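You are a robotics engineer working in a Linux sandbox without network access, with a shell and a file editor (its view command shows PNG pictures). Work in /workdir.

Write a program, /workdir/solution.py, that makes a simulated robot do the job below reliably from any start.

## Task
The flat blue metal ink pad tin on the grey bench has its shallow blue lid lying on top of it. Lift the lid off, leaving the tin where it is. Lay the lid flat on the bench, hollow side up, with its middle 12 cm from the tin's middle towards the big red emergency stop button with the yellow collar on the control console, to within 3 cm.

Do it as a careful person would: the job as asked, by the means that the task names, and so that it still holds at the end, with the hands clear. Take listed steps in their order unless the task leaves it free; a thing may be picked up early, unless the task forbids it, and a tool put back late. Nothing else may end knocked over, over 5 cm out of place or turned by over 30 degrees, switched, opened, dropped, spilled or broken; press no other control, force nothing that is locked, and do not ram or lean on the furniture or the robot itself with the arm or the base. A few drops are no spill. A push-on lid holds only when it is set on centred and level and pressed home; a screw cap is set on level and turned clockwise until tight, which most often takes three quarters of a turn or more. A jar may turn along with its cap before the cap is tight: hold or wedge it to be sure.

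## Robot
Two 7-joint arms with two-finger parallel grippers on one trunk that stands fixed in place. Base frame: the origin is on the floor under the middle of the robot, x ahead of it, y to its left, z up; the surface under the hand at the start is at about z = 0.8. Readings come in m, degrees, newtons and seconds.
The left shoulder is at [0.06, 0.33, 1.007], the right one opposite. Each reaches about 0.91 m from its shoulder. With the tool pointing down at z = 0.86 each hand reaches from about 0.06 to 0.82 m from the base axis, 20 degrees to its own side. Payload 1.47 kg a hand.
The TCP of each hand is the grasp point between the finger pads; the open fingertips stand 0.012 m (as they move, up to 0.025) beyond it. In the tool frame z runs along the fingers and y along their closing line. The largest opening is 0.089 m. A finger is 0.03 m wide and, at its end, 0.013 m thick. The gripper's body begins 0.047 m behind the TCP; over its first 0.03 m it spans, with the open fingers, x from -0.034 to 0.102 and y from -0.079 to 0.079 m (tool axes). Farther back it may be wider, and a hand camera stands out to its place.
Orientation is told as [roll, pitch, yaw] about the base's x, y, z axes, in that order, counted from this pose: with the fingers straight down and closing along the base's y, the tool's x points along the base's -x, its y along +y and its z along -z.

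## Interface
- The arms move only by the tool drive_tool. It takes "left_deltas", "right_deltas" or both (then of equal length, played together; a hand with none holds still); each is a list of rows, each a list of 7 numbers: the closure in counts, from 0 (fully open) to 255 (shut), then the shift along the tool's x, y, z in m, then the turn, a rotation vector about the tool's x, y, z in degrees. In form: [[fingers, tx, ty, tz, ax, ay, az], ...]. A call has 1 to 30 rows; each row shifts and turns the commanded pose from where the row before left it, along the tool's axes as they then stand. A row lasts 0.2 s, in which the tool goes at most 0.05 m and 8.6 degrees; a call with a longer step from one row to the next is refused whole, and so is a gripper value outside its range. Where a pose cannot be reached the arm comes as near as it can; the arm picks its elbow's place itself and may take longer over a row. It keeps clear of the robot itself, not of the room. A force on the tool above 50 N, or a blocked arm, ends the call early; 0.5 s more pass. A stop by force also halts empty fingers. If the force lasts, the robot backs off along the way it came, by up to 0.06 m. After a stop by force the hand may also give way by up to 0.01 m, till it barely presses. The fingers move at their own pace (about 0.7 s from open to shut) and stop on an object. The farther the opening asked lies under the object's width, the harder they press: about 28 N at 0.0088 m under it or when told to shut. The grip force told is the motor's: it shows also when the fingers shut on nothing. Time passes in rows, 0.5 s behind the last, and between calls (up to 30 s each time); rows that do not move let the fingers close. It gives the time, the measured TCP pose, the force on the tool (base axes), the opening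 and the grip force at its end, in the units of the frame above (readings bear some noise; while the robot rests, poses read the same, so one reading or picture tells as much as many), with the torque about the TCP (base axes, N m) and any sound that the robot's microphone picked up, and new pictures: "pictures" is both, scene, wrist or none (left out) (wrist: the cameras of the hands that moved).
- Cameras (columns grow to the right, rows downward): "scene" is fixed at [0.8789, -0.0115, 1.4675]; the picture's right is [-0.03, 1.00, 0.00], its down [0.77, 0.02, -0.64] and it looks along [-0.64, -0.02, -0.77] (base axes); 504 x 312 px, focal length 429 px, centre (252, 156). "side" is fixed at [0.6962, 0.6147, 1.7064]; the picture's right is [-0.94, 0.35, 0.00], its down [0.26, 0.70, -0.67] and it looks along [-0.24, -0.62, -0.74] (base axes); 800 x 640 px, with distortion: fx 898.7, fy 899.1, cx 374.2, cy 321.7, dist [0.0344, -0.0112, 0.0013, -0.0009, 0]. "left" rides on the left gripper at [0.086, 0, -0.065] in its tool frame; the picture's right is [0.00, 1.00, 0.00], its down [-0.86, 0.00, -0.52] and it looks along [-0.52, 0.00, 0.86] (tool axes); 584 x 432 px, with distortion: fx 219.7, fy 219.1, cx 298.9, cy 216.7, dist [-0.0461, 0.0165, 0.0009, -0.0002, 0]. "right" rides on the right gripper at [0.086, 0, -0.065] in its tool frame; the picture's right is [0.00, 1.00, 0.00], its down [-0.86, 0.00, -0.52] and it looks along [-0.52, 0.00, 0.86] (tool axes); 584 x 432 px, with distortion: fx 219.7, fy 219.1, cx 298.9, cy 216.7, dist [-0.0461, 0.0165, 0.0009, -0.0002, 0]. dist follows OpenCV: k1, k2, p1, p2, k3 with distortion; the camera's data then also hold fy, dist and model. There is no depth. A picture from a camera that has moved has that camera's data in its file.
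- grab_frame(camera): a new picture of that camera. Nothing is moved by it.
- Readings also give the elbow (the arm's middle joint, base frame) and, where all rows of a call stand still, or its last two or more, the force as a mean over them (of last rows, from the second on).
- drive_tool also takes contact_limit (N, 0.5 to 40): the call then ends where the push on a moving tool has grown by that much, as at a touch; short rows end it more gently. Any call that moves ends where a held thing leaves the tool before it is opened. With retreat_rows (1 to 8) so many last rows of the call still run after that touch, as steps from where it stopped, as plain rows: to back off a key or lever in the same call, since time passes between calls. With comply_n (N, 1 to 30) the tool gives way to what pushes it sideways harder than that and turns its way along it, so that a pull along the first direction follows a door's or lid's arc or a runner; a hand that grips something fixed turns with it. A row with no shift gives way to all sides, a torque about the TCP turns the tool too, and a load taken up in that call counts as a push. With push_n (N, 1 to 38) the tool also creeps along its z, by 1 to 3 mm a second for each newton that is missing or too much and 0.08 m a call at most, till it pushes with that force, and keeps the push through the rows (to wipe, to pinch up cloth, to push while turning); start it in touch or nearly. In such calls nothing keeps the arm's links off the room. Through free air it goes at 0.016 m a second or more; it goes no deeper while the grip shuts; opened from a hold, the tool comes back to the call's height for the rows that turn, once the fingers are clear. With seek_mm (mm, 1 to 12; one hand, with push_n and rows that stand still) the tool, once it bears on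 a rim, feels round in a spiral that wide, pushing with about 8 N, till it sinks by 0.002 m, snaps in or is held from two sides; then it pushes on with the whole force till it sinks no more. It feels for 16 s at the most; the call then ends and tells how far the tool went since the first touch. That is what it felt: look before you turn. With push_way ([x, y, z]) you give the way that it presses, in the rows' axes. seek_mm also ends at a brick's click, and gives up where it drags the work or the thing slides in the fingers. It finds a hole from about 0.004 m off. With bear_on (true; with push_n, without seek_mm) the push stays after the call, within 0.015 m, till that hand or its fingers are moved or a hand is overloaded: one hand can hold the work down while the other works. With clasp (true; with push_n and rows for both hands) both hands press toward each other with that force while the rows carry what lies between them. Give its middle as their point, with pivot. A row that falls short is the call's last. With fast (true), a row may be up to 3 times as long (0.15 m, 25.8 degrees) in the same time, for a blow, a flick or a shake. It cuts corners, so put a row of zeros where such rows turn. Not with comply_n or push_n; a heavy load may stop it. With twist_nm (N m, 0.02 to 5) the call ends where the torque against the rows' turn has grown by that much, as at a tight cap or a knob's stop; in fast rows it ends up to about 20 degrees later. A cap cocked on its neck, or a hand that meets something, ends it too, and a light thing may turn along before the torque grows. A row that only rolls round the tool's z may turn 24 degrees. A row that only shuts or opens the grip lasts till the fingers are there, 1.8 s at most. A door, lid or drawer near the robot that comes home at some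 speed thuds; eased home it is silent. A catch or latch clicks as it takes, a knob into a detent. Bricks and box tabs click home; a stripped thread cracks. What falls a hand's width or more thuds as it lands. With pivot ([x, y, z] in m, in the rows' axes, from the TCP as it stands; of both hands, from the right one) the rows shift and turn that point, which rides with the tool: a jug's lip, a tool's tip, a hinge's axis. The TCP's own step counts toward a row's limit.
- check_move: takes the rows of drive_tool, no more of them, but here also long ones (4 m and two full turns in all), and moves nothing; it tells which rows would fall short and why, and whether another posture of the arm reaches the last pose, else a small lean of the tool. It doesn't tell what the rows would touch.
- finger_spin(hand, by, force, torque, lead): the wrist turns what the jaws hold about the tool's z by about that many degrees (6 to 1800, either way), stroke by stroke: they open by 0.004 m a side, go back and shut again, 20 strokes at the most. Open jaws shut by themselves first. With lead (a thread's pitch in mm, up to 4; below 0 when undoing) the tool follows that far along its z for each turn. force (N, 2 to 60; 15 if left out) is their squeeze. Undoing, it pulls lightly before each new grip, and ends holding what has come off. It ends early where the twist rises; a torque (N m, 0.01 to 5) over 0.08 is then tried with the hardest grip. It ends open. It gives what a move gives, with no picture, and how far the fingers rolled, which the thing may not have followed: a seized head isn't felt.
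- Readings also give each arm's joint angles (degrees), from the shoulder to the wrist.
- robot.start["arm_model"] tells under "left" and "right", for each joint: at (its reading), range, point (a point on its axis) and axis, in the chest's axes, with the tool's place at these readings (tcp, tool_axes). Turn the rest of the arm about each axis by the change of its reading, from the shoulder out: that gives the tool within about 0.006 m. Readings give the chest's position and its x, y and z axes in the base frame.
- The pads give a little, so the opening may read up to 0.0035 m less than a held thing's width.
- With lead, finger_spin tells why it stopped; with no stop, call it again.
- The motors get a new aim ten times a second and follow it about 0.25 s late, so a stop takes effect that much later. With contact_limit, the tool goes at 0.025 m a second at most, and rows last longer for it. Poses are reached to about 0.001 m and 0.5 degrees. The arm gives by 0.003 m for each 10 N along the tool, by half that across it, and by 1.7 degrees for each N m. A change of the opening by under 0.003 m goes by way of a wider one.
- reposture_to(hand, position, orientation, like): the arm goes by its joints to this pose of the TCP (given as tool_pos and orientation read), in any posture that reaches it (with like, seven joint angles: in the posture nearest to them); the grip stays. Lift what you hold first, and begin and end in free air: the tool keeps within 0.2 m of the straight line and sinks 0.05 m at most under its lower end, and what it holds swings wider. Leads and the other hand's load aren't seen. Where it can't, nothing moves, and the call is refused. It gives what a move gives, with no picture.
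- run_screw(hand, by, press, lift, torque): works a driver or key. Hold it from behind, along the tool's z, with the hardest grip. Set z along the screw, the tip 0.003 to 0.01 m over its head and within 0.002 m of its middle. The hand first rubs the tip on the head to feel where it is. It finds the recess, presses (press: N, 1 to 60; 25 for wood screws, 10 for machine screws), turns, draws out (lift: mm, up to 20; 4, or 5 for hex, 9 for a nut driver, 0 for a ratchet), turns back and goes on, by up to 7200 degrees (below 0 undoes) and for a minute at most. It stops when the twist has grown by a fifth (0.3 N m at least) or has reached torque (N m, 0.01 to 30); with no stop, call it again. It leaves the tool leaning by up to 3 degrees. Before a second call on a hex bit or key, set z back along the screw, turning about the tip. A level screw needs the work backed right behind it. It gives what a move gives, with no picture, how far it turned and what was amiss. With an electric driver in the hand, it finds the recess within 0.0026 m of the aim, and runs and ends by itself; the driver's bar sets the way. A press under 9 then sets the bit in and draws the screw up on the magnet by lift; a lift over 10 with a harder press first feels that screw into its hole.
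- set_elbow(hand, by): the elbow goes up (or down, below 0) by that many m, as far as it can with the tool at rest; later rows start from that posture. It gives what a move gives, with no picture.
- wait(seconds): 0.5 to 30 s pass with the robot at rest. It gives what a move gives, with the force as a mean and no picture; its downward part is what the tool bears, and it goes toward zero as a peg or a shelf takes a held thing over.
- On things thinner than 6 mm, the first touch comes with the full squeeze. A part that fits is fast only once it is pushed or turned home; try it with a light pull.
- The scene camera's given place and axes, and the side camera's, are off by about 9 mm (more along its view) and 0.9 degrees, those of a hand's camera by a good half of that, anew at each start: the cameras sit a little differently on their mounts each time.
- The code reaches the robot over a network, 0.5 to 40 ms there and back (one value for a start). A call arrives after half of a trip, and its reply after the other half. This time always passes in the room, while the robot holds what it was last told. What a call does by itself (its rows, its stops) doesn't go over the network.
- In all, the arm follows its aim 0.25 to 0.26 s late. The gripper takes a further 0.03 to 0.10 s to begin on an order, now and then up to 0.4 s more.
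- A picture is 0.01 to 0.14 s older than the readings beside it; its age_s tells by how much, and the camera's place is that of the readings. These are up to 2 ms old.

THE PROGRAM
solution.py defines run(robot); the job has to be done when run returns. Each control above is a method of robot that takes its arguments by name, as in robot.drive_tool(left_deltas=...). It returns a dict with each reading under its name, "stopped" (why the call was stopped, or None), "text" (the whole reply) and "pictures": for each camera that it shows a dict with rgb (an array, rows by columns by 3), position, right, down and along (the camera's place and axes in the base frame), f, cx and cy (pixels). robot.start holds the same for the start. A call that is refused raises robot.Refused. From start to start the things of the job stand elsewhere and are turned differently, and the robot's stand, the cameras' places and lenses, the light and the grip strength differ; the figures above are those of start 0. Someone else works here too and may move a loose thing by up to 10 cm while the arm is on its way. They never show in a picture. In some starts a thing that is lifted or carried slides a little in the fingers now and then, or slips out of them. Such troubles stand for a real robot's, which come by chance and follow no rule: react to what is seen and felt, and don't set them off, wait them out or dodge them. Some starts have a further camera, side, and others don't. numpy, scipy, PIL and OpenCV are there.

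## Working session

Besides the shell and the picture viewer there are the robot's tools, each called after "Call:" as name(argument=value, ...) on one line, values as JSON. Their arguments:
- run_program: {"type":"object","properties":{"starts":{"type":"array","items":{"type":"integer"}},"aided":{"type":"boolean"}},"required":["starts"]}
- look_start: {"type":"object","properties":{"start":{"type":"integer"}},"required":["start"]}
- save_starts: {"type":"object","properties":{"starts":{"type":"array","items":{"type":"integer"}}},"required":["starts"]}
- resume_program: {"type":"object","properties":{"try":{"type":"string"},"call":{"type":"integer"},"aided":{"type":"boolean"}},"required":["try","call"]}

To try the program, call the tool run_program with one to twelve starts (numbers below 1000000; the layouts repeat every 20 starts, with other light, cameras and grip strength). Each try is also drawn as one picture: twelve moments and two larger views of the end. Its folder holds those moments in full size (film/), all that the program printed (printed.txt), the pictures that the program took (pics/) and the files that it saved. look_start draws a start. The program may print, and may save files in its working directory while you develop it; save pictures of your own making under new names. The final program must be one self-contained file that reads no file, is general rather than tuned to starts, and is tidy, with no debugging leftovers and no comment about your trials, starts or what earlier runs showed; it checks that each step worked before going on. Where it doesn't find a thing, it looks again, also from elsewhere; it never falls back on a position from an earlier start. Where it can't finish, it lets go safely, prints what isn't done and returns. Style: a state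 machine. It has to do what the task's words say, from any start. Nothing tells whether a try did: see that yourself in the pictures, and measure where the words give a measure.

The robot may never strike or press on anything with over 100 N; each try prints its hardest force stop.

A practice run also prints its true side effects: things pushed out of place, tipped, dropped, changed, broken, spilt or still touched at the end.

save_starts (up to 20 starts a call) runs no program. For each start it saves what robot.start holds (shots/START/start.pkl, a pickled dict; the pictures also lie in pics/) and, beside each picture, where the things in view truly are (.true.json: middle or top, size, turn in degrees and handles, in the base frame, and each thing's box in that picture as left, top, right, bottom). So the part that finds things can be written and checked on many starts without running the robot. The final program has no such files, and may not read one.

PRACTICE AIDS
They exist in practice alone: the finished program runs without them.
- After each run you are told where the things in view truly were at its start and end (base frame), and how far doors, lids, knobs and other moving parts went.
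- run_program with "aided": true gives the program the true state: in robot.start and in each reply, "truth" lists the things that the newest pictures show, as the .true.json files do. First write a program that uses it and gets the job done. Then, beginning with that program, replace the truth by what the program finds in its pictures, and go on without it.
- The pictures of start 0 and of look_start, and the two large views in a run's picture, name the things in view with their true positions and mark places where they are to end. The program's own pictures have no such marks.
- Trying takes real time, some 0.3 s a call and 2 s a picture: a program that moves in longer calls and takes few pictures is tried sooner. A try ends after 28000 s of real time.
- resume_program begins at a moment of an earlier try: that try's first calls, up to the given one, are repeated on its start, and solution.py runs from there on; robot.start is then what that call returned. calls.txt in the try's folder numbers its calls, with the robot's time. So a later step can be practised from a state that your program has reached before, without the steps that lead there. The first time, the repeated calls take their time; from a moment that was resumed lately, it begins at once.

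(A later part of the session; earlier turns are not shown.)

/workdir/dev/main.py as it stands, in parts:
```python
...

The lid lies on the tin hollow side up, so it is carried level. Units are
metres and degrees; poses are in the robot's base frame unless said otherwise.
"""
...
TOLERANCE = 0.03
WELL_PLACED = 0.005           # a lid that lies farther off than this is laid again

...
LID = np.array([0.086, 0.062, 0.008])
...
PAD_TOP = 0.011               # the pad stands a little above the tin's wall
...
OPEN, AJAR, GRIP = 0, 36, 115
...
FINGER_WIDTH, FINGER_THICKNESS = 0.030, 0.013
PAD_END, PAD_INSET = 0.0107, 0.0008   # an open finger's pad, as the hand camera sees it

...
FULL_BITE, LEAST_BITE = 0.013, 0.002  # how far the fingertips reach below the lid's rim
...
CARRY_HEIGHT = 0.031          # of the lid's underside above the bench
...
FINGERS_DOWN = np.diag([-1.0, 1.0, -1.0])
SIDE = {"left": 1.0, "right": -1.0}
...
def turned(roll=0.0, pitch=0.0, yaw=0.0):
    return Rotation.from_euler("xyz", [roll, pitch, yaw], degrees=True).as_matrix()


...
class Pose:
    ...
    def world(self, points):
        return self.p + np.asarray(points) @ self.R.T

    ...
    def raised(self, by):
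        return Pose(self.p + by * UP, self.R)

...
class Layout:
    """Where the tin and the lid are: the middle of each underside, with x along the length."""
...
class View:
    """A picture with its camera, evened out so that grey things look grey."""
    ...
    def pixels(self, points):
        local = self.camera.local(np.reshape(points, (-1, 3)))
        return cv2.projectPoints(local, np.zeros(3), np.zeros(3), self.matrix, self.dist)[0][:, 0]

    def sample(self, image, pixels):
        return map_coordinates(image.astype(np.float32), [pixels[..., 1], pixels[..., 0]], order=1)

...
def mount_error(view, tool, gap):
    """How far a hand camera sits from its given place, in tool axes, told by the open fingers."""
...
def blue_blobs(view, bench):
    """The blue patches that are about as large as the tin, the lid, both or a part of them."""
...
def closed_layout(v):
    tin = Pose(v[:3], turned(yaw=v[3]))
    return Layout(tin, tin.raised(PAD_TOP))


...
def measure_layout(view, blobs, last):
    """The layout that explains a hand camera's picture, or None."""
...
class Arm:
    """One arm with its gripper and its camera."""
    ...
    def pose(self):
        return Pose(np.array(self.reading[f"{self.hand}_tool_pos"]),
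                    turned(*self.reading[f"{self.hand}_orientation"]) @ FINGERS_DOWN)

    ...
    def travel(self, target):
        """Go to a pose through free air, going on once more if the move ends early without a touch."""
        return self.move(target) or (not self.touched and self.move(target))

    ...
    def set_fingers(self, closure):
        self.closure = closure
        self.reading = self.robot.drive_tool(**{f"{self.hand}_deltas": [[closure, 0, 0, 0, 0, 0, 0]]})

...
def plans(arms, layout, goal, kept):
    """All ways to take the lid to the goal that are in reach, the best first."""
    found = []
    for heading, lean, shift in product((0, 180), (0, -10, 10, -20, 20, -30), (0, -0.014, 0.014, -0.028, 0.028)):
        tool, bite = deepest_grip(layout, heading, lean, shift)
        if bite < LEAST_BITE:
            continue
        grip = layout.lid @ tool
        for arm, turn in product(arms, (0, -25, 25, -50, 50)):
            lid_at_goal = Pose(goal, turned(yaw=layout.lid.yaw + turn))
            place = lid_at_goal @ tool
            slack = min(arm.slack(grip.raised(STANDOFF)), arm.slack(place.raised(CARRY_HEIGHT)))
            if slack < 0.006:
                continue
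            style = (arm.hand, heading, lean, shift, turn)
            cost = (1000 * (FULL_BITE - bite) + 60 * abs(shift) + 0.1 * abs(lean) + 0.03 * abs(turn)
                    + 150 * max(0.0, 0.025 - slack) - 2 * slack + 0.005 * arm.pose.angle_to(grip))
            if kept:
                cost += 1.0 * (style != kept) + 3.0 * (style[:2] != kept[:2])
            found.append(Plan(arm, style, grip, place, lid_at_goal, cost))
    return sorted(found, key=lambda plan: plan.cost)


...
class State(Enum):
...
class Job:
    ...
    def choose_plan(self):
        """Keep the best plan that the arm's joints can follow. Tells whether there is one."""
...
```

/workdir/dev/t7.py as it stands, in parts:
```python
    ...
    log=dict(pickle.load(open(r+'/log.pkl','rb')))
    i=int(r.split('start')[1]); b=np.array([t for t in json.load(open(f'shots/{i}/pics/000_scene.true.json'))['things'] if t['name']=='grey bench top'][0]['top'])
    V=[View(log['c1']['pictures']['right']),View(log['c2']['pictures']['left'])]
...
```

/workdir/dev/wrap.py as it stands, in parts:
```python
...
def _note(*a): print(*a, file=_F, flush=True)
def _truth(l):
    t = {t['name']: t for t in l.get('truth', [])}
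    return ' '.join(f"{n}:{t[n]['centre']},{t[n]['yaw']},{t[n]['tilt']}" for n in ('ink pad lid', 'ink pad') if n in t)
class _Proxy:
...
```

View /tmp/a.png

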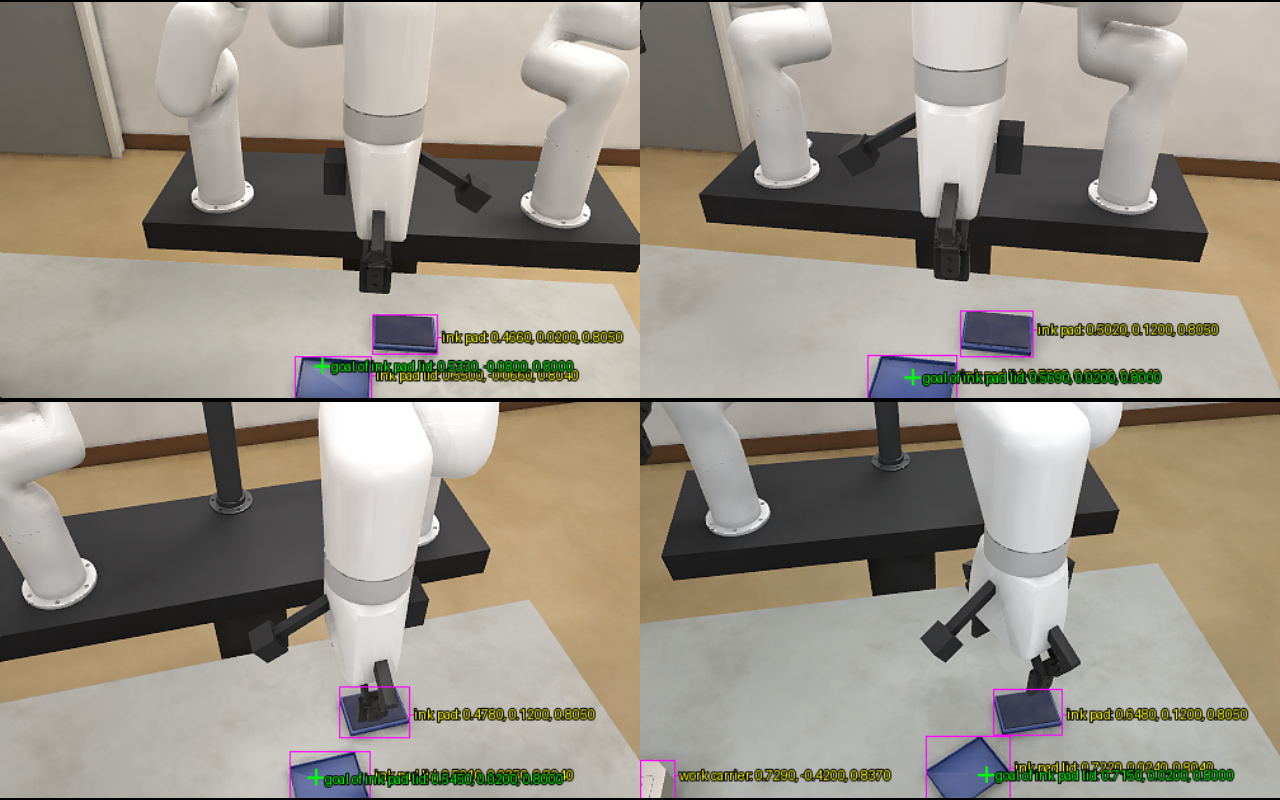

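```bash
cd /workdir && cat > dev/stage.py <<'E'

# ---- staged troubles (development only)
import json as _json
_TINS = __TINS__
_SCEN = __SCEN__
def _scen(job):
    if not hasattr(job, 'scen'):
        c = [t for t in job.robot.start['truth'] if t['name'] == 'ink pad lid'][0]['centre']
        i = int(np.argmin([np.hypot(c[0] - x, c[1] - y) for x, y in _TINS]))
        job.scen = [list(s) for s in _SCEN.get(i, [])]
    return job.scen
def _staged(name):
    f = getattr(Job, name)
    def g(self):
        sc = _scen(self)
        if sc and sc[0][0] == name:
            s = sc.pop(0); _note('!' + ':'.join(map(str, s)))
            arm = self.arm
            if name == 'carry':
                target = self.plan.place.raised(CARRY_HEIGHT)
                if len(s) > 2:
                    target = Pose(arm.pose.p + [s[2], s[3], 0], turned(yaw=s[4]) @ arm.pose.R)
                rows = arm.rows(arm.pose, target, 10)
                for r in rows[s[1]:]: r[0] = 40
                arm.reading = self.robot.drive_tool(**{arm.hand + '_deltas': rows})
                arm.set_fingers(GRIP)
                return State.LET_GO if not arm.holds_lid else State.CARRY
            d = np.array([s[1], s[2], 0]); R = turned(yaw=s[3])
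            L = self.layout
            self.layout = Layout(Pose(L.tin.p + d, R @ L.tin.R), Pose(L.lid.p + d, R @ L.lid.R))
            if name != 'survey': self.choose_plan()
            if name == 'grip': self.arm.travel(self.plan.standoff)
        return f(self)
    setattr(Job, name, g)
for _n in ('survey', 'approach', 'grip', 'carry'): _staged(_n)
E
cat > dev/build.py <<'E'
import sys,json
tins=[[t for t in json.load(open(f'shots/{i}/pics/000_scene.true.json'))['things'] if t['name']=='ink pad lid'][0]['centre'][:2] for i in range(20)]
s=open('dev/main.py').read()+open('dev/wrap.py').read()
if len(sys.argv)>1: s+=open('dev/stage.py').read().replace('__TINS__',str(tins)).replace('__SCEN__',sys.argv[1])
open('solution.py','w').write(s)
E
python dev/build.py "{0:[('carry',1)],2:[('carry',2)],4:[('carry',3)],5:[('carry',4)],6:[('carry',5)],7:[('carry',6)],9:[('carry',7)],10:[('carry',4)],11:[('survey',0.07,0.07,20)],13:[('approach',-0.07,0.07,25)],14:[('grip',0.02,0.01,10)],16:[('grip',0.0,0.1,0)]}"
```

```text
(no output)
```

Call:
run_program(starts=[0,2,4,5,6,7,9,10,11,13,14,16], aided=true)

```text
start 0: the program ran to its end; ended at 49 s after 48 calls; force stops 0; side effects: none; picture: runs/007_start0/film.png
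truly, at the start (base frame, m): ink pad lid middle [0.545, 0.07, 0.815], turned -90.0 degrees; grey bench top top [0.7, -0.32, 0.8], turned -90.0 degrees; ink pad middle [0.545, 0.07, 0.805], turned -90.0 degrees; work carrier middle [0.679, -0.47, 0.837], turned -90.0 degrees
truly, at the end (base frame, m): ink pad lid middle [0.622, -0.022, 0.804], turned -89.0 degrees; grey bench top top [0.7, -0.32, 0.8], turned -90.0 degrees; ink pad middle [0.545, 0.07, 0.805], turned -90.0 degrees; main switch middle [0.918, -0.18, 0.865], turned to 90.0 degrees (shut 0.0, open 90.0); fan switch middle [0.918, -0.245, 0.865], turned to 0.0 degrees (shut 0.0, open 120.0)
truly, parts that move: tester contact arm turns from 0 (shut) to 150 (open) degrees: 150 at the start, 150 to 150 on the way, 150 at the end; main switch turns from 0 (shut) to 90 (open) degrees: 90 at the start, 90 to 90 on the way, 90 at the end; fan switch turns from 0 (shut) to 120 (open) degrees: 0 at the start, 0 to 0 on the way, 0 at the end; belt switch turns from -50 (shut) to 50 (open) degrees: 0 at the start, 0 to 0 on the way, 0 at the end; table direction switch turns from 0 (shut) to 90 (open) degrees: 0 at the start, 0 to 0 on the way, 0 at the end
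Done: the lid lies hollow side up, 1 mm from its place.

start 2: the program ran to its end; ended at 48 s after 46 calls; force stops 0; side effects: none; picture: runs/007_start2/film.png
truly, at the start (base frame, m): ink pad lid middle [0.466, 0.02, 0.815], turned -90.0 degrees; grey bench top top [0.7, -0.37, 0.8], turned -90.0 degrees; work carrier middle [0.679, -0.52, 0.837], turned -90.0 degrees; ink pad middle [0.466, 0.02, 0.805], turned -90.0 degrees; dusting brush middle [0.81, -0.492, 0.808], turned -90.0 degrees; fan switch middle [0.918, -0.295, 0.865], turned to 0.0 degrees (shut 0.0, open 120.0); belt switch middle [0.918, -0.363, 0.865], turned to 0.0 degrees (shut -50.0, open 50.0); main switch middle [0.918, -0.23, 0.865], turned to 90.0 degrees (shut 0.0, open 90.0); table direction switch middle [0.918, -0.43, 0.865], turned to 0.0 degrees (shut 0.0, open 90.0)
truly, at the end (base frame, m): ink pad lid middle [0.551, -0.066, 0.804], turned -92.0 degrees; grey bench top top [0.7, -0.37, 0.8], turned -90.0 degrees; ink pad middle [0.466, 0.02, 0.805], turned -90.0 degrees
truly, parts that move: fan switch turns from 0 (shut) to 120 (open) degrees: 0 at the start, 0 to 0 on the way, 0 at the end; belt switch turns from -50 (shut) to 50 (open) degrees: 0 at the start, 0 to 0 on the way, 0 at the end; main switch turns from 0 (shut) to 90 (open) degrees: 90 at the start, 90 to 90 on the way, 90 at the end; table direction switch turns from 0 (shut) to 90 (open) degrees: 0 at the start, 0 to 0 on the way, 0 at the end; tester contact arm turns from 0 (shut) to 150 (open) degrees: 150 at the start, 150 to 150 on the way, 150 at the end
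Done: the lid lies hollow side up, 2 mm from its place.

start 4: the program ran to its end; ended at 45 s after 46 calls; force stops 0; side effects: none; picture: runs/007_start4/film.png
truly, at the start (base frame, m): ink pad lid middle [0.645, 0.156, 0.815], turned -90.0 degrees; grey bench top top [0.7, -0.27, 0.8], turned -90.0 degrees; ink pad middle [0.645, 0.156, 0.805], turned -90.0 degrees; work carrier middle [0.679, -0.42, 0.837], turned -90.0 degrees
truly, at the end (base frame, m): ink pad lid middle [0.706, 0.053, 0.804], turned -139.0 degrees; grey bench top top [0.7, -0.27, 0.8], turned -90.0 degrees; ink pad middle [0.645, 0.156, 0.805], turned -90.0 degrees; work carrier middle [0.679, -0.42, 0.837], turned -90.0 degrees; fan switch middle [0.918, -0.195, 0.865], turned to 0.0 degrees (shut 0.0, open 120.0)
truly, parts that move: tester contact arm turns from 0 (shut) to 150 (open) degrees: 150 at the start, 150 to 150 on the way, 150 at the end; main switch turns from 0 (shut) to 90 (open) degrees: 90 at the start, 90 to 90 on the way, 90 at the end; fan switch turns from 0 (shut) to 120 (open) degrees: 0 at the start, 0 to 0 on the way, 0 at the end; belt switch turns from -50 (shut) to 50 (open) degrees: 0 at the start, 0 to 0 on the way, 0 at the end; table direction switch turns from 0 (shut) to 90 (open) degrees: 0 at the start, 0 to 0 on the way, 0 at the end
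Done: the lid lies hollow side up, 3 mm from its place.

start 5: the program ran to its end; ended at 51 s after 49 calls; force stops 0; side effects: none; picture: runs/007_start5/film.png
truly, at the start (base frame, m): ink pad lid middle [0.638, 0.12, 0.815], turned -90.0 degrees; grey bench top top [0.65, -0.27, 0.8], turned -90.0 degrees; ink pad middle [0.638, 0.12, 0.805], turned -90.0 degrees
truly, at the end (base frame, m): ink pad lid middle [0.7, 0.018, 0.804], turned -92.0 degrees; grey bench top top [0.65, -0.27, 0.8], turned -90.0 degrees; ink pad middle [0.638, 0.12, 0.805], turned -90.0 degrees; fan switch middle [0.868, -0.195, 0.865], turned to 0.0 degrees (shut 0.0, open 120.0); work carrier middle [0.629, -0.42, 0.837], turned -90.0 degrees; belt switch middle [0.868, -0.263, 0.865], turned to 0.0 degrees (shut -50.0, open 50.0)
truly, parts that move: tester contact arm turns from 0 (shut) to 150 (open) degrees: 150 at the start, 150 to 150 on the way, 150 at the end; main switch turns from 0 (shut) to 90 (open) degrees: 90 at the start, 90 to 90 on the way, 90 at the end; fan switch turns from 0 (shut) to 120 (open) degrees: 0 at the start, 0 to 0 on the way, 0 at the end; belt switch turns from -50 (shut) to 50 (open) degrees: 0 at the start, 0 to 0 on the way, 0 at the end; table direction switch turns from 0 (shut) to 90 (open) degrees: 0 at the start, 0 to 0 on the way, 0 at the end; reset button slides from 0 (shut) to 4 (open) mm: -0 at the start, -0 to -0 on the way, -0 at the end; index button slides from 0 (shut) to 4 (open) mm: -0 at the start, -0 to -0 on the way, -0 at the end
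Done: the lid lies hollow side up, 0 mm from its place.

start 6: the program ran to its end; ended at 68 s after 64 calls; force stops 0; side effects: none; picture: runs/007_start6/film.png
truly, at the start (base frame, m): ink pad lid middle [0.631, 0.07, 0.815], turned -90.0 degrees; grey bench top top [0.75, -0.32, 0.8], turned -90.0 degrees; ink pad middle [0.631, 0.07, 0.805], turned -90.0 degrees
truly, at the end (base frame, m): ink pad lid middle [0.706, -0.023, 0.804], turned -93.0 degrees; grey bench top top [0.75, -0.32, 0.8], turned -90.0 degrees; ink pad middle [0.631, 0.07, 0.805], turned -90.0 degrees; main switch middle [0.968, -0.18, 0.865], turned to 90.0 degrees (shut 0.0, open 90.0); fan switch middle [0.968, -0.245, 0.865], turned to 0.0 degrees (shut 0.0, open 120.0)
truly, parts that move: main switch turns from 0 (shut) to 90 (open) degrees: 90 at the start, 90 to 90 on the way, 90 at the end; table direction switch turns from 0 (shut) to 90 (open) degrees: 0 at the start, 0 to 0 on the way, 0 at the end; fan switch turns from 0 (shut) to 120 (open) degrees: 0 at the start, 0 to 0 on the way, 0 at the end; belt switch turns from -50 (shut) to 50 (open) degrees: 0 at the start, 0 to 0 on the way, 0 at the end
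Done: the lid lies hollow side up, 1 mm from its place.

start 7: the program ran to its end; ended at 49 s after 47 calls; force stops 0; side effects: none; picture: runs/007_start7/film.png
truly, at the start (base frame, m): ink pad lid middle [0.502, 0.12, 0.815], turned -90.0 degrees; grey bench top top [0.75, -0.27, 0.8], turned -90.0 degrees; ink pad middle [0.502, 0.12, 0.805], turned -90.0 degrees; work carrier middle [0.729, -0.42, 0.837], turned -90.0 degrees
truly, at the end (base frame, m): ink pad lid middle [0.587, 0.037, 0.804], turned -92.0 degrees; grey bench top top [0.75, -0.27, 0.8], turned -90.0 degrees; ink pad middle [0.502, 0.12, 0.805], turned -90.0 degrees; work carrier middle [0.729, -0.42, 0.837], turned -90.0 degrees
truly, parts that move: main switch turns from 0 (shut) to 90 (open) degrees: 90 at the start, 90 to 90 on the way, 90 at the end; fan switch turns from 0 (shut) to 120 (open) degrees: 0 at the start, 0 to 0 on the way, 0 at the end
Done: the lid lies hollow side up, 1 mm from its place.

start 9: the program ran to its end; ended at 48 s after 47 calls; force stops 0; side effects: none; picture: runs/007_start9/film.png
truly, at the start (base frame, m): ink pad lid middle [0.645, 0.127, 0.815], turned -90.0 degrees; grey bench top top [0.7, -0.32, 0.8], turned -90.0 degrees; ink pad middle [0.645, 0.127, 0.805], turned -90.0 degrees; work carrier middle [0.679, -0.47, 0.837], turned -90.0 degrees
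truly, at the end (base frame, m): ink pad lid middle [0.705, 0.024, 0.804], turned -90.0 degrees; grey bench top top [0.7, -0.32, 0.8], turned -90.0 degrees; ink pad middle [0.645, 0.127, 0.805], turned -90.0 degrees; main switch middle [0.918, -0.18, 0.865], turned to 90.0 degrees (shut 0.0, open 90.0); work carrier middle [0.679, -0.47, 0.837], turned -90.0 degrees; fan switch middle [0.918, -0.245, 0.865], turned to 0.0 degrees (shut 0.0, open 120.0)
truly, parts that move: tester contact arm turns from 0 (shut) to 150 (open) degrees: 150 at the start, 150 to 150 on the way, 150 at the end; main switch turns from 0 (shut) to 90 (open) degrees: 90 at the start, 90 to 90 on the way, 90 at the end; fan switch turns from 0 (shut) to 120 (open) degrees: 0 at the start, 0 to 0 on the way, 0 at the end; belt switch turns from -50 (shut) to 50 (open) degrees: 0 at the start, 0 to 0 on the way, 0 at the end
Done: the lid lies hollow side up, 1 mm from its place.

start 10: the program ran to its end; ended at 50 s after 48 calls; force stops 0; side effects: none; picture: runs/007_start10/film.png
truly, at the start (base frame, m): ink pad lid middle [0.648, 0.12, 0.815], turned -90.0 degrees; grey bench top top [0.75, -0.27, 0.8], turned -90.0 degrees; ink pad middle [0.648, 0.12, 0.805], turned -90.0 degrees; work carrier middle [0.729, -0.42, 0.837], turned -90.0 degrees
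truly, at the end (base frame, m): ink pad lid middle [0.72, 0.025, 0.804], turned -89.0 degrees; grey bench top top [0.75, -0.27, 0.8], turned -90.0 degrees; ink pad middle [0.648, 0.12, 0.805], turned -90.0 degrees; main switch middle [0.968, -0.13, 0.865], turned to 90.0 degrees (shut 0.0, open 90.0); fan switch middle [0.968, -0.195, 0.865], turned to 0.0 degrees (shut 0.0, open 120.0); work carrier middle [0.729, -0.42, 0.837], turned -90.0 degrees
truly, parts that move: main switch turns from 0 (shut) to 90 (open) degrees: 90 at the start, 90 to 90 on the way, 90 at the end; fan switch turns from 0 (shut) to 120 (open) degrees: 0 at the start, 0 to 0 on the way, 0 at the end; belt switch turns from -50 (shut) to 50 (open) degrees: 0 at the start, 0 to 0 on the way, 0 at the end; table direction switch turns from 0 (shut) to 90 (open) degrees: 0 at the start, 0 to 0 on the way, 0 at the end
Done: the lid lies hollow side up, 1 mm from its place.

start 11: the program ran to its end; ended at 31 s after 31 calls; force stops 0; side effects: none; picture: runs/007_start11/film.png
truly, at the start (base frame, m): ink pad lid middle [0.486, 0.07, 0.815], turned -90.0 degrees; grey bench top top [0.7, -0.32, 0.8], turned -90.0 degrees; ink pad middle [0.486, 0.07, 0.805], turned -90.0 degrees; work carrier middle [0.679, -0.47, 0.837], turned -90.0 degrees
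truly, at the end (base frame, m): ink pad lid middle [0.569, -0.015, 0.804], turned -90.0 degrees; grey bench top top [0.7, -0.32, 0.8], turned -90.0 degrees; ink pad middle [0.486, 0.07, 0.805], turned -90.0 degrees
truly, parts that move: tester contact arm turns from 0 (shut) to 150 (open) degrees: 150 at the start, 150 to 150 on the way, 150 at the end
Done: the lid lies hollow side up, 1 mm from its place.

start 13: the program ran to its end; ended at 36 s after 33 calls; force stops 0; side effects: none; picture: runs/007_start13/film.png
truly, at the start (base frame, m): ink pad lid middle [0.574, 0.07, 0.815], turned -90.0 degrees; grey bench top top [0.7, -0.32, 0.8], turned -90.0 degrees; ink pad middle [0.574, 0.07, 0.805], turned -90.0 degrees
truly, at the end (base frame, m): ink pad lid middle [0.648, -0.024, 0.804], turned -90.0 degrees; grey bench top top [0.7, -0.32, 0.8], turned -90.0 degrees; ink pad middle [0.574, 0.07, 0.805], turned -90.0 degrees; main switch middle [0.918, -0.18, 0.865], turned to 90.0 degrees (shut 0.0, open 90.0); fan switch middle [0.918, -0.245, 0.865], turned to 0.0 degrees (shut 0.0, open 120.0)
truly, parts that move: tester contact arm turns from 0 (shut) to 150 (open) degrees: 150 at the start, 150 to 150 on the way, 150 at the end; main switch turns from 0 (shut) to 90 (open) degrees: 90 at the start, 90 to 90 on the way, 90 at the end; table direction switch turns from 0 (shut) to 90 (open) degrees: 0 at the start, 0 to 0 on the way, 0 at the end; fan switch turns from 0 (shut) to 120 (open) degrees: 0 at the start, 0 to 0 on the way, 0 at the end
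Done: the lid lies hollow side up, 0 mm from its place.

start 14: the program ran to its end; ended at 41 s after 43 calls; force stops 0; side effects: none; picture: runs/007_start14/film.png
truly, at the start (base frame, m): ink pad lid middle [0.58, 0.12, 0.815], turned -90.0 degrees; grey bench top top [0.75, -0.27, 0.8], turned -90.0 degrees; ink pad middle [0.58, 0.12, 0.805], turned -90.0 degrees
truly, at the end (base frame, m): ink pad lid middle [0.659, 0.031, 0.804], turned -90.0 degrees; grey bench top top [0.75, -0.27, 0.8], turned -90.0 degrees; ink pad middle [0.58, 0.12, 0.805], turned -90.0 degrees; work carrier middle [0.729, -0.42, 0.837], turned -90.0 degrees
truly, parts that move: main switch turns from 0 (shut) to 90 (open) degrees: 90 at the start, 90 to 90 on the way, 90 at the end; fan switch turns from 0 (shut) to 120 (open) degrees: 0 at the start, 0 to 0 on the way, 0 at the end; belt switch turns from -50 (shut) to 50 (open) degrees: 0 at the start, 0 to 0 on the way, 0 at the end
Done: the lid lies hollow side up, 0 mm from its place.

start 16: the program ran to its end; ended at 45 s after 47 calls; force stops 0; side effects: none; picture: runs/007_start16/film.png
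truly, at the start (base frame, m): ink pad lid middle [0.531, 0.02, 0.815], turned -90.0 degrees; grey bench top top [0.7, -0.37, 0.8], turned -90.0 degrees; ink pad middle [0.531, 0.02, 0.805], turned -90.0 degrees; work carrier middle [0.679, -0.52, 0.837], turned -90.0 degrees
truly, at the end (base frame, m): ink pad lid middle [0.61, -0.071, 0.804], turned -90.0 degrees; grey bench top top [0.7, -0.37, 0.8], turned -90.0 degrees; ink pad middle [0.531, 0.02, 0.805], turned -90.0 degrees; work carrier middle [0.679, -0.52, 0.837], turned -90.0 degrees
truly, parts that move: tester contact arm turns from 0 (shut) to 150 (open) degrees: 150 at the start, 150 to 150 on the way, 150 at the end
Done: the lid lies hollow side up, 1 mm from its place.
```

```bash
cd /workdir && python dev/sum.py 007
```

```text
007_start0 FT FB.. S. A. G. right,180,0,0,0 L. !carry:1 O S. A. G. right,180,20,-0.028,0 L. C D O S. | mark 13 d 120 z 0.804 tin moved 0
007_start2 FT FB.. S. A. G. right,180,0,0,0 L. !carry:2 O S. A. G. right,180,20,-0.028,0 L. C D O S. | mark 23 d 121 z 0.804 tin moved 0
007_start4 FT FB.. S. A. G. left,0,10,0,0 L. !carry:3 O S. A. G. left,0,0,-0.028,-50 L. C D O S. | mark 7 d 120 z 0.804 tin moved 0
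007_start5 FT FB.. S. A. G. left,0,10,0,0 L. !carry:4 O S. A. G. left,0,10,-0.014,0 L. C D O S. | mark 5 d 119 z 0.804 tin moved 0
007_start6 FT FB.. S. A. G. right,180,10,0,0 L. !carry:5 O S. A. G. right,180,20,-0.028,0 L (slip) O S. A. G. right,180,20,-0.028,0 L. C D O S. | mark 11 d 119 z 0.804 tin moved 0
007_start7 FT FB.. S. A. G. left,0,0,0,0 L. !carry:6 O S. A. G. left,0,0,0,0 L. C D O S. | mark 25 d 119 z 0.804 tin moved 0
007_start9 FT FB.. S. A. G. left,0,10,0,0 L. !carry:7 O S. A. G. left,0,10,0,0 L. C D O S. | mark 8 d 119 z 0.804 tin moved 0
007_start10 FT FB.. S. A. G. left,0,10,0,25 L. !carry:4 O S. A. G. left,0,20,0.014,0 L. C D O S. | mark 7 d 119 z 0.804 tin moved 0
007_start11 FT FB.. !survey:0.07:0.07:20 S. A. G. right,180,0,0,0 L. C D O S. | mark 22 d 119 z 0.804 tin moved 0
007_start13 FT FB.. S. !approach:-0.07:0.07:25 A.. G. right,180,0,0,0 L. C D O S. | mark 9 d 120 z 0.804 tin moved 0
007_start14 FT FB.. S. A. !grip:0.02:0.01:10 G (stop) O S. A. G. left,0,0,0,0 L. C D O S. | mark 16 d 119 z 0.804 tin moved 0
007_start16 FT FB.. S. A. !grip:0.0:0.1:0 G. left,0,0,0,0 O S. A. G. left,0,0,0,0 L. C D O S. | mark 15 d 121 z 0.804 tin moved 0
```

```bash
cd /workdir && sed -n '/!carry/,$p' runs/007_start6/notes.txt | cut -c1-200 | head -50; sed -n '/!grip/,$p' runs/007_start14/notes.txt | cut -c1-220 | head -8; python - <<'E'
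import pickle,cv2,numpy as np
ims=[]
for i in (0,2,4,5,6,10):
    log=pickle.load(open(f'runs/007_start{i}/log.pkl','rb'))
    for tag,l in (log[6],log[-3],log[-2]):
        p=list(l['pictures'].values())[0]; im=p['rgb'][60:400,90:500,::-1].copy(); cv2.putText(im,f'{i} {tag}',(3,14),0,0.5,(0,0,255),1); ims.append(cv2.resize(im,None,fx=.7,fy=.7,interpolation=cv2.INTER_AREA))
cv2.imwrite('/tmp/a.png',np.vstack([np.hstack(ims[k:k+6]) for k in range(0,len(ims),6)]))
E
```

```text
!carry:5
  21 drive_tool right 10 115 [0.705, -0.0271, 0.8486] [0.1, 10.1, -89.7] gap 0.0755 F [0.2, 0.4, -0.6] t 21.5  
  22 drive_tool right 1 115 [0.7054, -0.0279, 0.8484] [0.1, 10.0, -89.7] gap 0.0492 F [-0.4, 0.1, 0.5] t 22.6  
LET_GO
  23 drive_tool right 1 36 [0.7054, -0.0279, 0.8484] [0.1, 10.0, -89.7] gap 0.0761 F [0.5, 0.4, 0.2] t 23.8  
  24 drive_tool right 3 36 [0.7052, -0.0323, 0.8778] [0.1, 10.0, -89.8] gap 0.0761 F [-0.7, -0.5, 0.2] t 24.9  
  25 drive_tool right 1 0 [0.6994, -0.0344, 0.8902] [0.2, 10.0, -89.7] gap 0.0889 F [0.4, 0.8, 0.1] t 25.8  
SURVEY
  26 drive_tool right 4 0 [0.6017, 0.0497, 0.9723] [-0.1, 0.2, -90.0] gap 0.0889 F [0.2, 0.0, 0.4] t 27.3  
  27 grab right ink pad lid:[0.671, 0.023, 0.811],-93.0,14 ink pad:[0.631, 0.07, 0.805],-90.0,0
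  28 check right_deltas every row is in reach
    tin [0.6301 0.0706 0.799 ] 90.1 lid [0.6699 0.0235 0.8069] 87.8 14.9 plan ('right', 180, 20, -0.028, 0) mount [-0.0016 -0.0055 -0.0013]
APPROACH
  29 drive_tool right 4 0 [0.6601, -0.0356, 0.9158] [-15.8, 19.4, -97.5] gap 0.0889 F [0.4, 0.2, 0.5] t 30.4  
  30 drive_tool right 2 0 [0.6851, -0.0252, 0.8665] [-16.0, 19.1, -97.6] gap 0.0889 F [0.1, 0.3, 0.1] t 32.1  
  31 grab right ink pad lid:[0.671, 0.023, 0.811],-93.0,14 ink pad:[0.631, 0.07, 0.805],-90.0,0
  32 check right_deltas every row is in reach
    tin [0.6301 0.0706 0.7994] 90.7 lid [0.6699 0.0234 0.8076] 87.6 14.4 plan ('right', 180, 20, -0.028, 0) mount [-0.0019 -0.0052 -0.0013]
GRIP
  33 drive_tool right 2 36 [0.6796, -0.0199, 0.8536] [-15.3, 19.9, -97.6] gap 0.0758 F [-0.6, -0.5, 0.0] t 34.7  
  34 drive_tool right 7 36 [0.6743, -0.0123, 0.8356] [-15.2, 19.9, -97.5] gap 0.0758 F [-0.3, -0.3, -0.4] t 36.6  
  35 drive_tool right 2 36 [0.6755, -0.0128, 0.8339] [-15.2, 20.5, -97.6] gap 0.0758 F [0.1, 0.0, -0.5] t 37.6  
  36 drive_tool right 2 36 [0.676, -0.0131, 0.8355] [-15.2, 19.9, -97.1] gap 0.0758 F [-0.7, 0.4, -1.1] t 38.5  
  37 grab right ink pad lid:[0.671, 0.023, 0.811],-93.0,14 ink pad:[0.631, 0.07, 0.805],-90.0,0
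  38 drive_tool right 1 115 [0.676, -0.0129, 0.8354] [-15.2, 19.9, -97.1] gap 0.0618 F [0.6, -0.9, 0.2] t 39.7  
    tin [0.6302 0.0704 0.7993] 90.6 lid [0.6702 0.0234 0.8076] 87.8 14.4 plan ('right', 180, 20, -0.028, 0) mount [-0.0019 -0.0052 -0.0013]
LIFT
  39 drive_tool right 5 115 [0.6756, -0.0124, 0.8581] [-15.2, 19.9, -97.1] gap 0.0486 F [0.7, -0.2, 0.0] t 41.7 stopped in row 5 (right hand): the held thing left the tool; the commanded pose is now t
LET_GO
  40 drive_tool right 1 36 [0.6756, -0.0124, 0.8581] [-15.2, 19.9, -97.1] gap 0.076 F [-0.5, 0.3, 0.2] t 42.7  
  41 drive_tool right 4 36 [0.6819, -0.0228, 0.8854] [-15.2, 19.8, -97.1] gap 0.076 F [-0.1, -0.3, -1.0] t 44.0  
SURVEY
  42 drive_tool right 4 0 [0.6223, 0.0249, 0.968] [0.2, 0.1, -97.2] gap 0.0887 F [0.4, -1.1, -1.0] t 45.4  
  43 grab right ink pad lid:[0.669, 0.022, 0.812],-93.0,14 ink pad:[0.631, 0.07, 0.805],-90.0,0
  44 check right_deltas every row is in reach
    tin [0.6302 0.0708 0.7996] 90.1 lid [0.6677 0.0223 0.8076] 87.3 14.9 plan ('right', 180, 20, -0.028, 0) mount [-0.0024 -0.0048 -0.001 ]
APPROACH
  45 drive_tool right 4 0 [0.6552, -0.0355, 0.9178] [-16.2, 19.2, -98.2] gap 0.0887 F [-0.2, -0.1, -0.8] t 47.4  
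  46 drive_tool right 2 0 [0.6823, -0.0251, 0.8666] [-16.0, 19.3, -98.0] gap 0.0887 F [-0.2, -1.3, -0.9] t 48.5  
  47 grab right ink pad lid:[0.669, 0.022, 0.812],-93.0,14 ink pad:[0.631, 0.07, 0.805],-90.0,0
  48 check right_deltas every row is in reach
    tin [0.6302 0.0702 0.7996] 90.7 lid [0.668  0.0217 0.8077] 87.0 14.7 plan ('right', 180, 20, -0.028, 0) mount [-0.002  -0.0055 -0.0013]
GRIP
  49 drive_tool right 2 36 [0.6771, -0.0205, 0.8546] [-15.5, 19.6, -97.9] gap 0.0758 F [-0.3, -0.5, 0.1] t 50.0  
  50 drive_tool right 7 36 [0.6729, -0.0133, 0.8362] [-15.5, 19.7, -98.4] gap 0.0758 F [0.9, 0.5, 0.3] t 51.9  
  51 drive_tool right 2 36 [0.6739, -0.0147, 0.8349] [-15.5, 19.6, -98.4] gap 0.0758 F [-0.2, -0.2, 0.2] t 52.8  
  52 drive_tool right 2 36 [0.6734, -0.0138, 0.8351] [-16.0, 19.3, -98.6] gap 0.0758 F [0.4, 0.2, -0.3] t 53.8  
  53 grab right ink pad lid:[0.669, 0.022, 0.812],-93.0,14 ink pad:[0.631, 0.07, 0.805],-90.0,0
  54 drive_tool right 1 115 [0.6734, -0.0136, 0.8353] [-15.9, 19.3, -98.6] gap 0.0621 F [-0.6, -0.1, -0.1] t 55.2  
    tin [0.6297 0.0705 0.7994] 90.5 lid [0.668  0.0219 0.8082] 87.3 14.8 plan ('right', 180, 20, -0.028, 0) mount [-0.002  -0.0055 -0.0013]
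!grip:0.02:0.01:10
  16 check left_deltas every row is in reach
  17 drive_tool left 2 0 [0.5995, 0.129, 0.8611] [0.3, 0.1, 99.9] gap 0.089 F [0.8, 0.1, -0.4] t 13.9  
GRIP
  18 drive_tool left 2 36 [0.6004, 0.128, 0.8467] [-0.1, -0.1, 99.9] gap 0.076 F [1.3, -0.8, 0.8] t 14.9  
  19 drive_tool left 7 36 [0.6007, 0.13, 0.8352] [0.0, -0.2, 100.4] gap 0.076 F [-0.4, 0.4, 1.7] t 16.7 stopped in row 7 (left hand): the force on the tool changed by as much as was asked; the commanded pose now li 
    tin [0.6001 0.1294 0.7996] 100.1 lid [0.6001 0.1294 0.8106] 100.1 0.0 plan ('left', 0, 0, 0, 0) mount [-0.0041 -0.0027 -0.0066]
LET_GO
```

View /tmp/a.png

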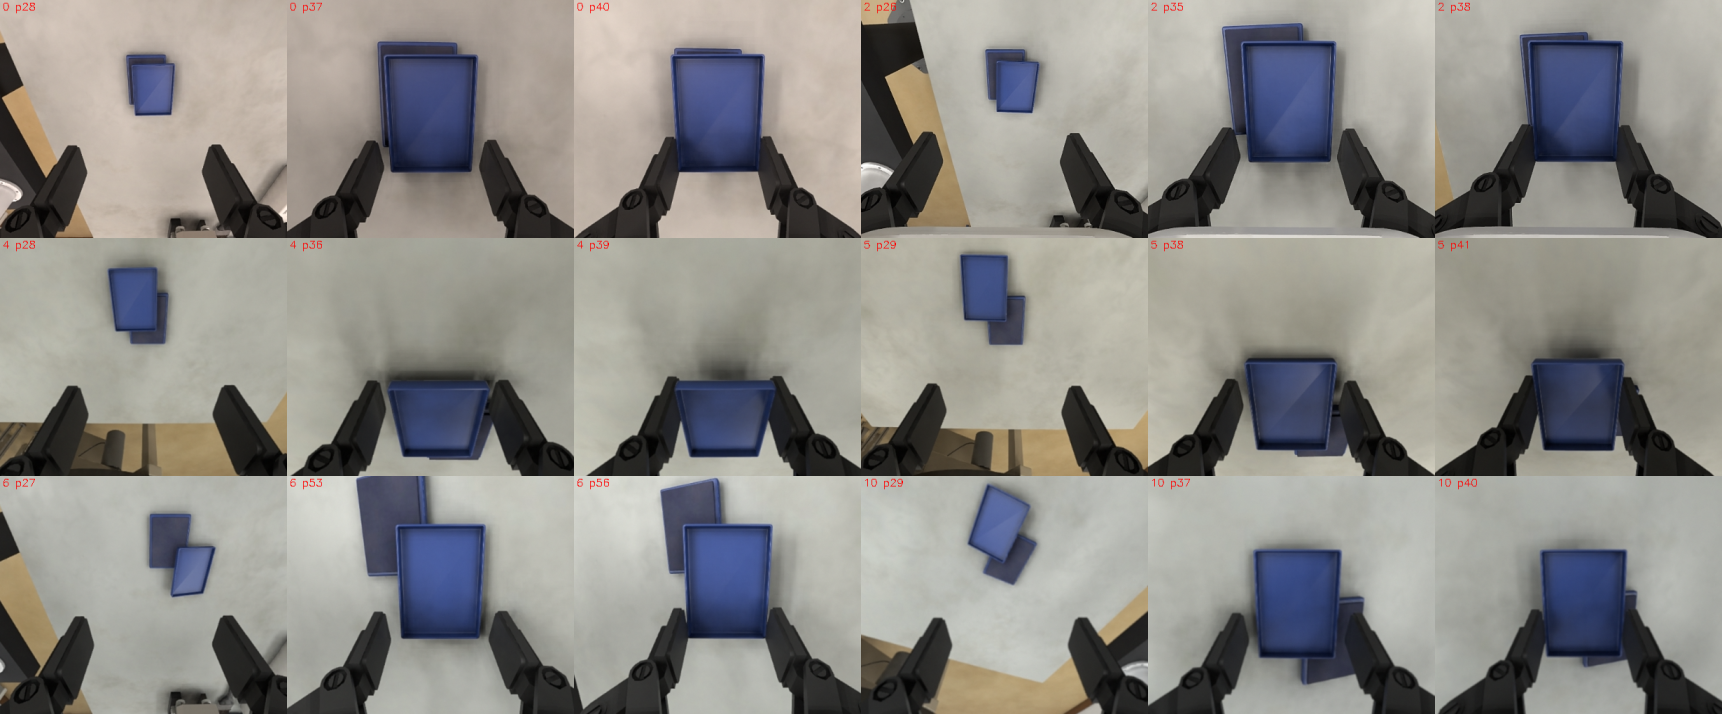

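```bash
cd /workdir && cat > dev/t13.py <<'E'
import sys; sys.path.insert(0,'dev')
from main import *
import pickle,time
class R: pass
r=R(); r.start=pickle.load(open('shots/0/start.pkl','rb'))
arms=[Arm(r,h) for h in SIDE]
print('     '+' '.join(f'{x:14.2f}' for x in np.arange(0.60,0.77,0.02)))
for y in np.arange(0.26,-0.1,-0.04):
    row=[]
    for x in np.arange(0.60,0.77,0.02):
        L=closed_layout(np.array([x,y,0.8,90])); d=np.array([1.03-x,-0.43-y,0]); g=L.tin.p+0.12*d/np.linalg.norm(d)
        t0=time.time(); P=plans(arms,L,g,None)
        row.append(f"{P[0].style[0][0]}{P[0].style[2]},{P[0].style[3]*1000:.0f},{P[0].style[4]}/{len(P)}" if P else '-')
    print(f'{y:5.2f}',' '.join(f'{s:>14}' for s in row),round(time.time()-t0,2))
E
python dev/t13.py
cat > dev/t14.py <<'E'
import sys; sys.path.insert(0,'dev')
from main import *
import pickle,glob
def tp(l,h): return Pose(np.array(l[h+'_tool_pos']),turned(*l[h+'_orientation'])@FINGERS_DOWN)
def contrast(view,lid):
    contrasts = []
    for axis, side in product((0, 1), (-1, 1)):
        wall = np.zeros((15, 3))
        wall[:, axis] = side * (LID[axis] / 2 - 0.001)
        wall[:, 1 - axis] = np.linspace(-0.35, 0.35, 15) * LID[1 - axis]
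        floor = wall.copy()
        floor[:, axis] -= side * 0.005
        wall[:, 2], floor[:, 2] = LID[2] / 2, 0.001
        shades = [view.sample(view.rgb.mean(2), view.pixels(lid.world(line))) for line in (wall, floor)]
        contrasts.append(np.median(shades[0] / (shades[1] + 1e-6)) - 1)
    return np.round(contrasts,2)
for r in sorted(glob.glob('runs/00[67]*')):
    log=pickle.load(open(r+'/log.pkl','rb')); l=log[-1][1]; h=list(l['pictures'])[0]; v=View(l['pictures'][h]); T=tp(l,h)
    e=mount_error(v,T,l[h+'_finger_gap'])
    if e is None: print(r,'nocal'); continue
    v.camera.p+=T.R@e
    t={t['name']:t for t in l['truth']}
    last=Layout(*[Pose(np.array([*t[n]['centre'][:2],0.8]),turned(yaw=t[n]['yaw'])) for n in('ink pad','ink pad lid')])
    L=measure_layout(v,[b for b in blue_blobs(v,0.8) if np.linalg.norm(b.pose.p-last.middle)<0.2],last)
    print(r[5:],contrast(v,L.lid))
E
python dev/t14.py
```

```text
               0.60           0.62           0.64           0.66           0.68           0.70           0.72           0.74           0.76
 0.26     l0,0,0/289     l0,0,0/272     l0,0,0/253     l0,0,0/229     l0,0,0/189   l10,0,25/145    l10,0,50/82    l20,0,25/55    l20,0,50/30 0.05
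 0.22     l0,0,0/305     l0,0,0/272     l0,0,0/240     l0,0,0/202    l10,0,0/157    l10,0,25/96    l20,0,25/60    l20,0,50/32   l-30,0,25/24 0.05
 0.18     l0,0,0/317     l0,0,0/279     l0,0,0/237    l10,0,0/170   l10,0,25/104    l20,0,25/69    l20,0,25/37    l20,0,50/24   l-30,0,50/17 0.05
 0.14     l0,0,0/334     l0,0,0/273    l10,0,0/214   l10,0,25/131    l20,0,25/82    l20,0,25/41    l20,0,50/26   l20,14,50/17   l-30,0,50/11 0.05
 0.10     l0,0,0/352    l10,0,0/236   l10,0,25/167   l20,0,25/116    l20,0,25/64    l20,0,50/38   l-30,0,25/19   l-30,0,50/11    l-30,0,50/6 0.05
 0.06     r0,0,0/308    r10,0,0/235  r10,0,-25/144  r10,0,-50/105   r20,0,-25/75  r-30,0,-25/43   l-30,0,50/19   l-30,14,50/4   l-30,14,50/2 0.05
 0.02     r0,0,0/294     r0,0,0/239    r10,0,0/164  r10,0,-25/107   r10,0,-50/72   r20,0,-25/48  r-30,0,-25/26   r-30,0,-25/8              - 0.05
-0.02     r0,0,0/290     r0,0,0/248     r0,0,0/191  r10,0,-25/126   r10,0,-50/73   r20,0,-25/43   r20,0,-50/31  r-30,0,-25/18              - 0.05
-0.06     r0,0,0/282     r0,0,0/251     r0,0,0/208    r10,0,0/150   r10,0,-25/85   r20,0,-25/43   r20,0,-50/32  r-30,0,-25/24 r-30,-14,-25/5 0.05
006_start1 [-0.15 -0.33  0.1  -0.29]
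006_start10 [-0.23 -0.16  0.01 -0.24]
006_start15 [-0.38 -0.04  0.04 -0.36]
006_start17 [-0.13 -0.41  0.02 -0.41]
006_start2 [-0.21 -0.42  0.18 -0.4 ]
006_start3 [-0.28 -0.54  0.02 -0.43]
006_start4 [-0.4  -0.13  0.   -0.31]
006_start6 [-0.08 -0.42  0.02 -0.38]
006_start7 [-0.39 -0.07  0.04 -0.33]
006_start8 [-0.08 -0.23  0.16 -0.17]
007_start0 [-0.21 -0.38  0.15 -0.33]
007_start10 [-0.35 -0.08  0.02 -0.3 ]
007_start11 [-0.17 -0.35  0.11 -0.27]
007_start13 [-0.21 -0.28  0.12 -0.34]
007_start14 [-0.4  -0.12  0.   -0.32]
007_start16 [-0.38 -0.08  0.13 -0.23]
007_start2 [-0.19 -0.42  0.12 -0.36]
007_start4 [-0.49 -0.16 -0.05 -0.47]
007_start5 [-0.46 -0.12  0.03 -0.29]
007_start6 [-0.04 -0.37 -0.03 -0.37]
007_start7 [-0.37 -0.06  0.04 -0.35]
007_start9 [-0.4  -0.2  -0.05 -0.43]
```

```bash
cd /workdir && python - <<'E'
s=open('dev/main.py').read()
s=s.replace("WELL_PLACED = 0.005 ","WELL_PLACED = 0.004 ")
s=s.replace("PAD_END, PAD_INSET =","BODY_CORNERS = list(product((-0.034, 0.102), (-0.079, 0.079), [-0.047]))\nPAD_END, PAD_INSET =",1)
s=s.replace('''        if bite < LEAST_BITE:
            continue
        grip = layout.lid @ tool
''','''        grip = layout.lid @ tool
        if bite < LEAST_BITE or grip.world(BODY_CORNERS)[:, 2].min() < layout.bench + PAD_TOP + 0.003:
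            continue
''')
s=s.replace('''The lid lies on the tin hollow side up, so it is carried level. Units are
metres and degrees; poses are in the robot's base frame unless said otherwise.''','''The lid is gripped across its width and carried level, without being turned over.
Units are metres and degrees; poses are in the base frame unless said otherwise.''')
open('dev/main.py','w').write(s)
E
python - <<'E'
import sys; sys.path.insert(0,'/workdir/dev')
from main import *
for p,o in (([0.676, -0.0129, 0.8354],[-15.2, 19.9, -97.1]),([0.6633, 0.0591, 0.8293],[11.3, 5.5, 95.8]),([0.6152, 0.064, 0.827],[-0.4, 10.1, -90.9])):
    print(Pose(np.array(p),turned(*o)@FINGERS_DOWN).world(BODY_CORNERS)[:,2])
E
python dev/build.py
```

```text
[0.88595073 0.84699846 0.93224235 0.89329007]
[0.85650947 0.88732643 0.86954449 0.90036145]
[0.86785103 0.86676508 0.8917009  0.89061496]
```

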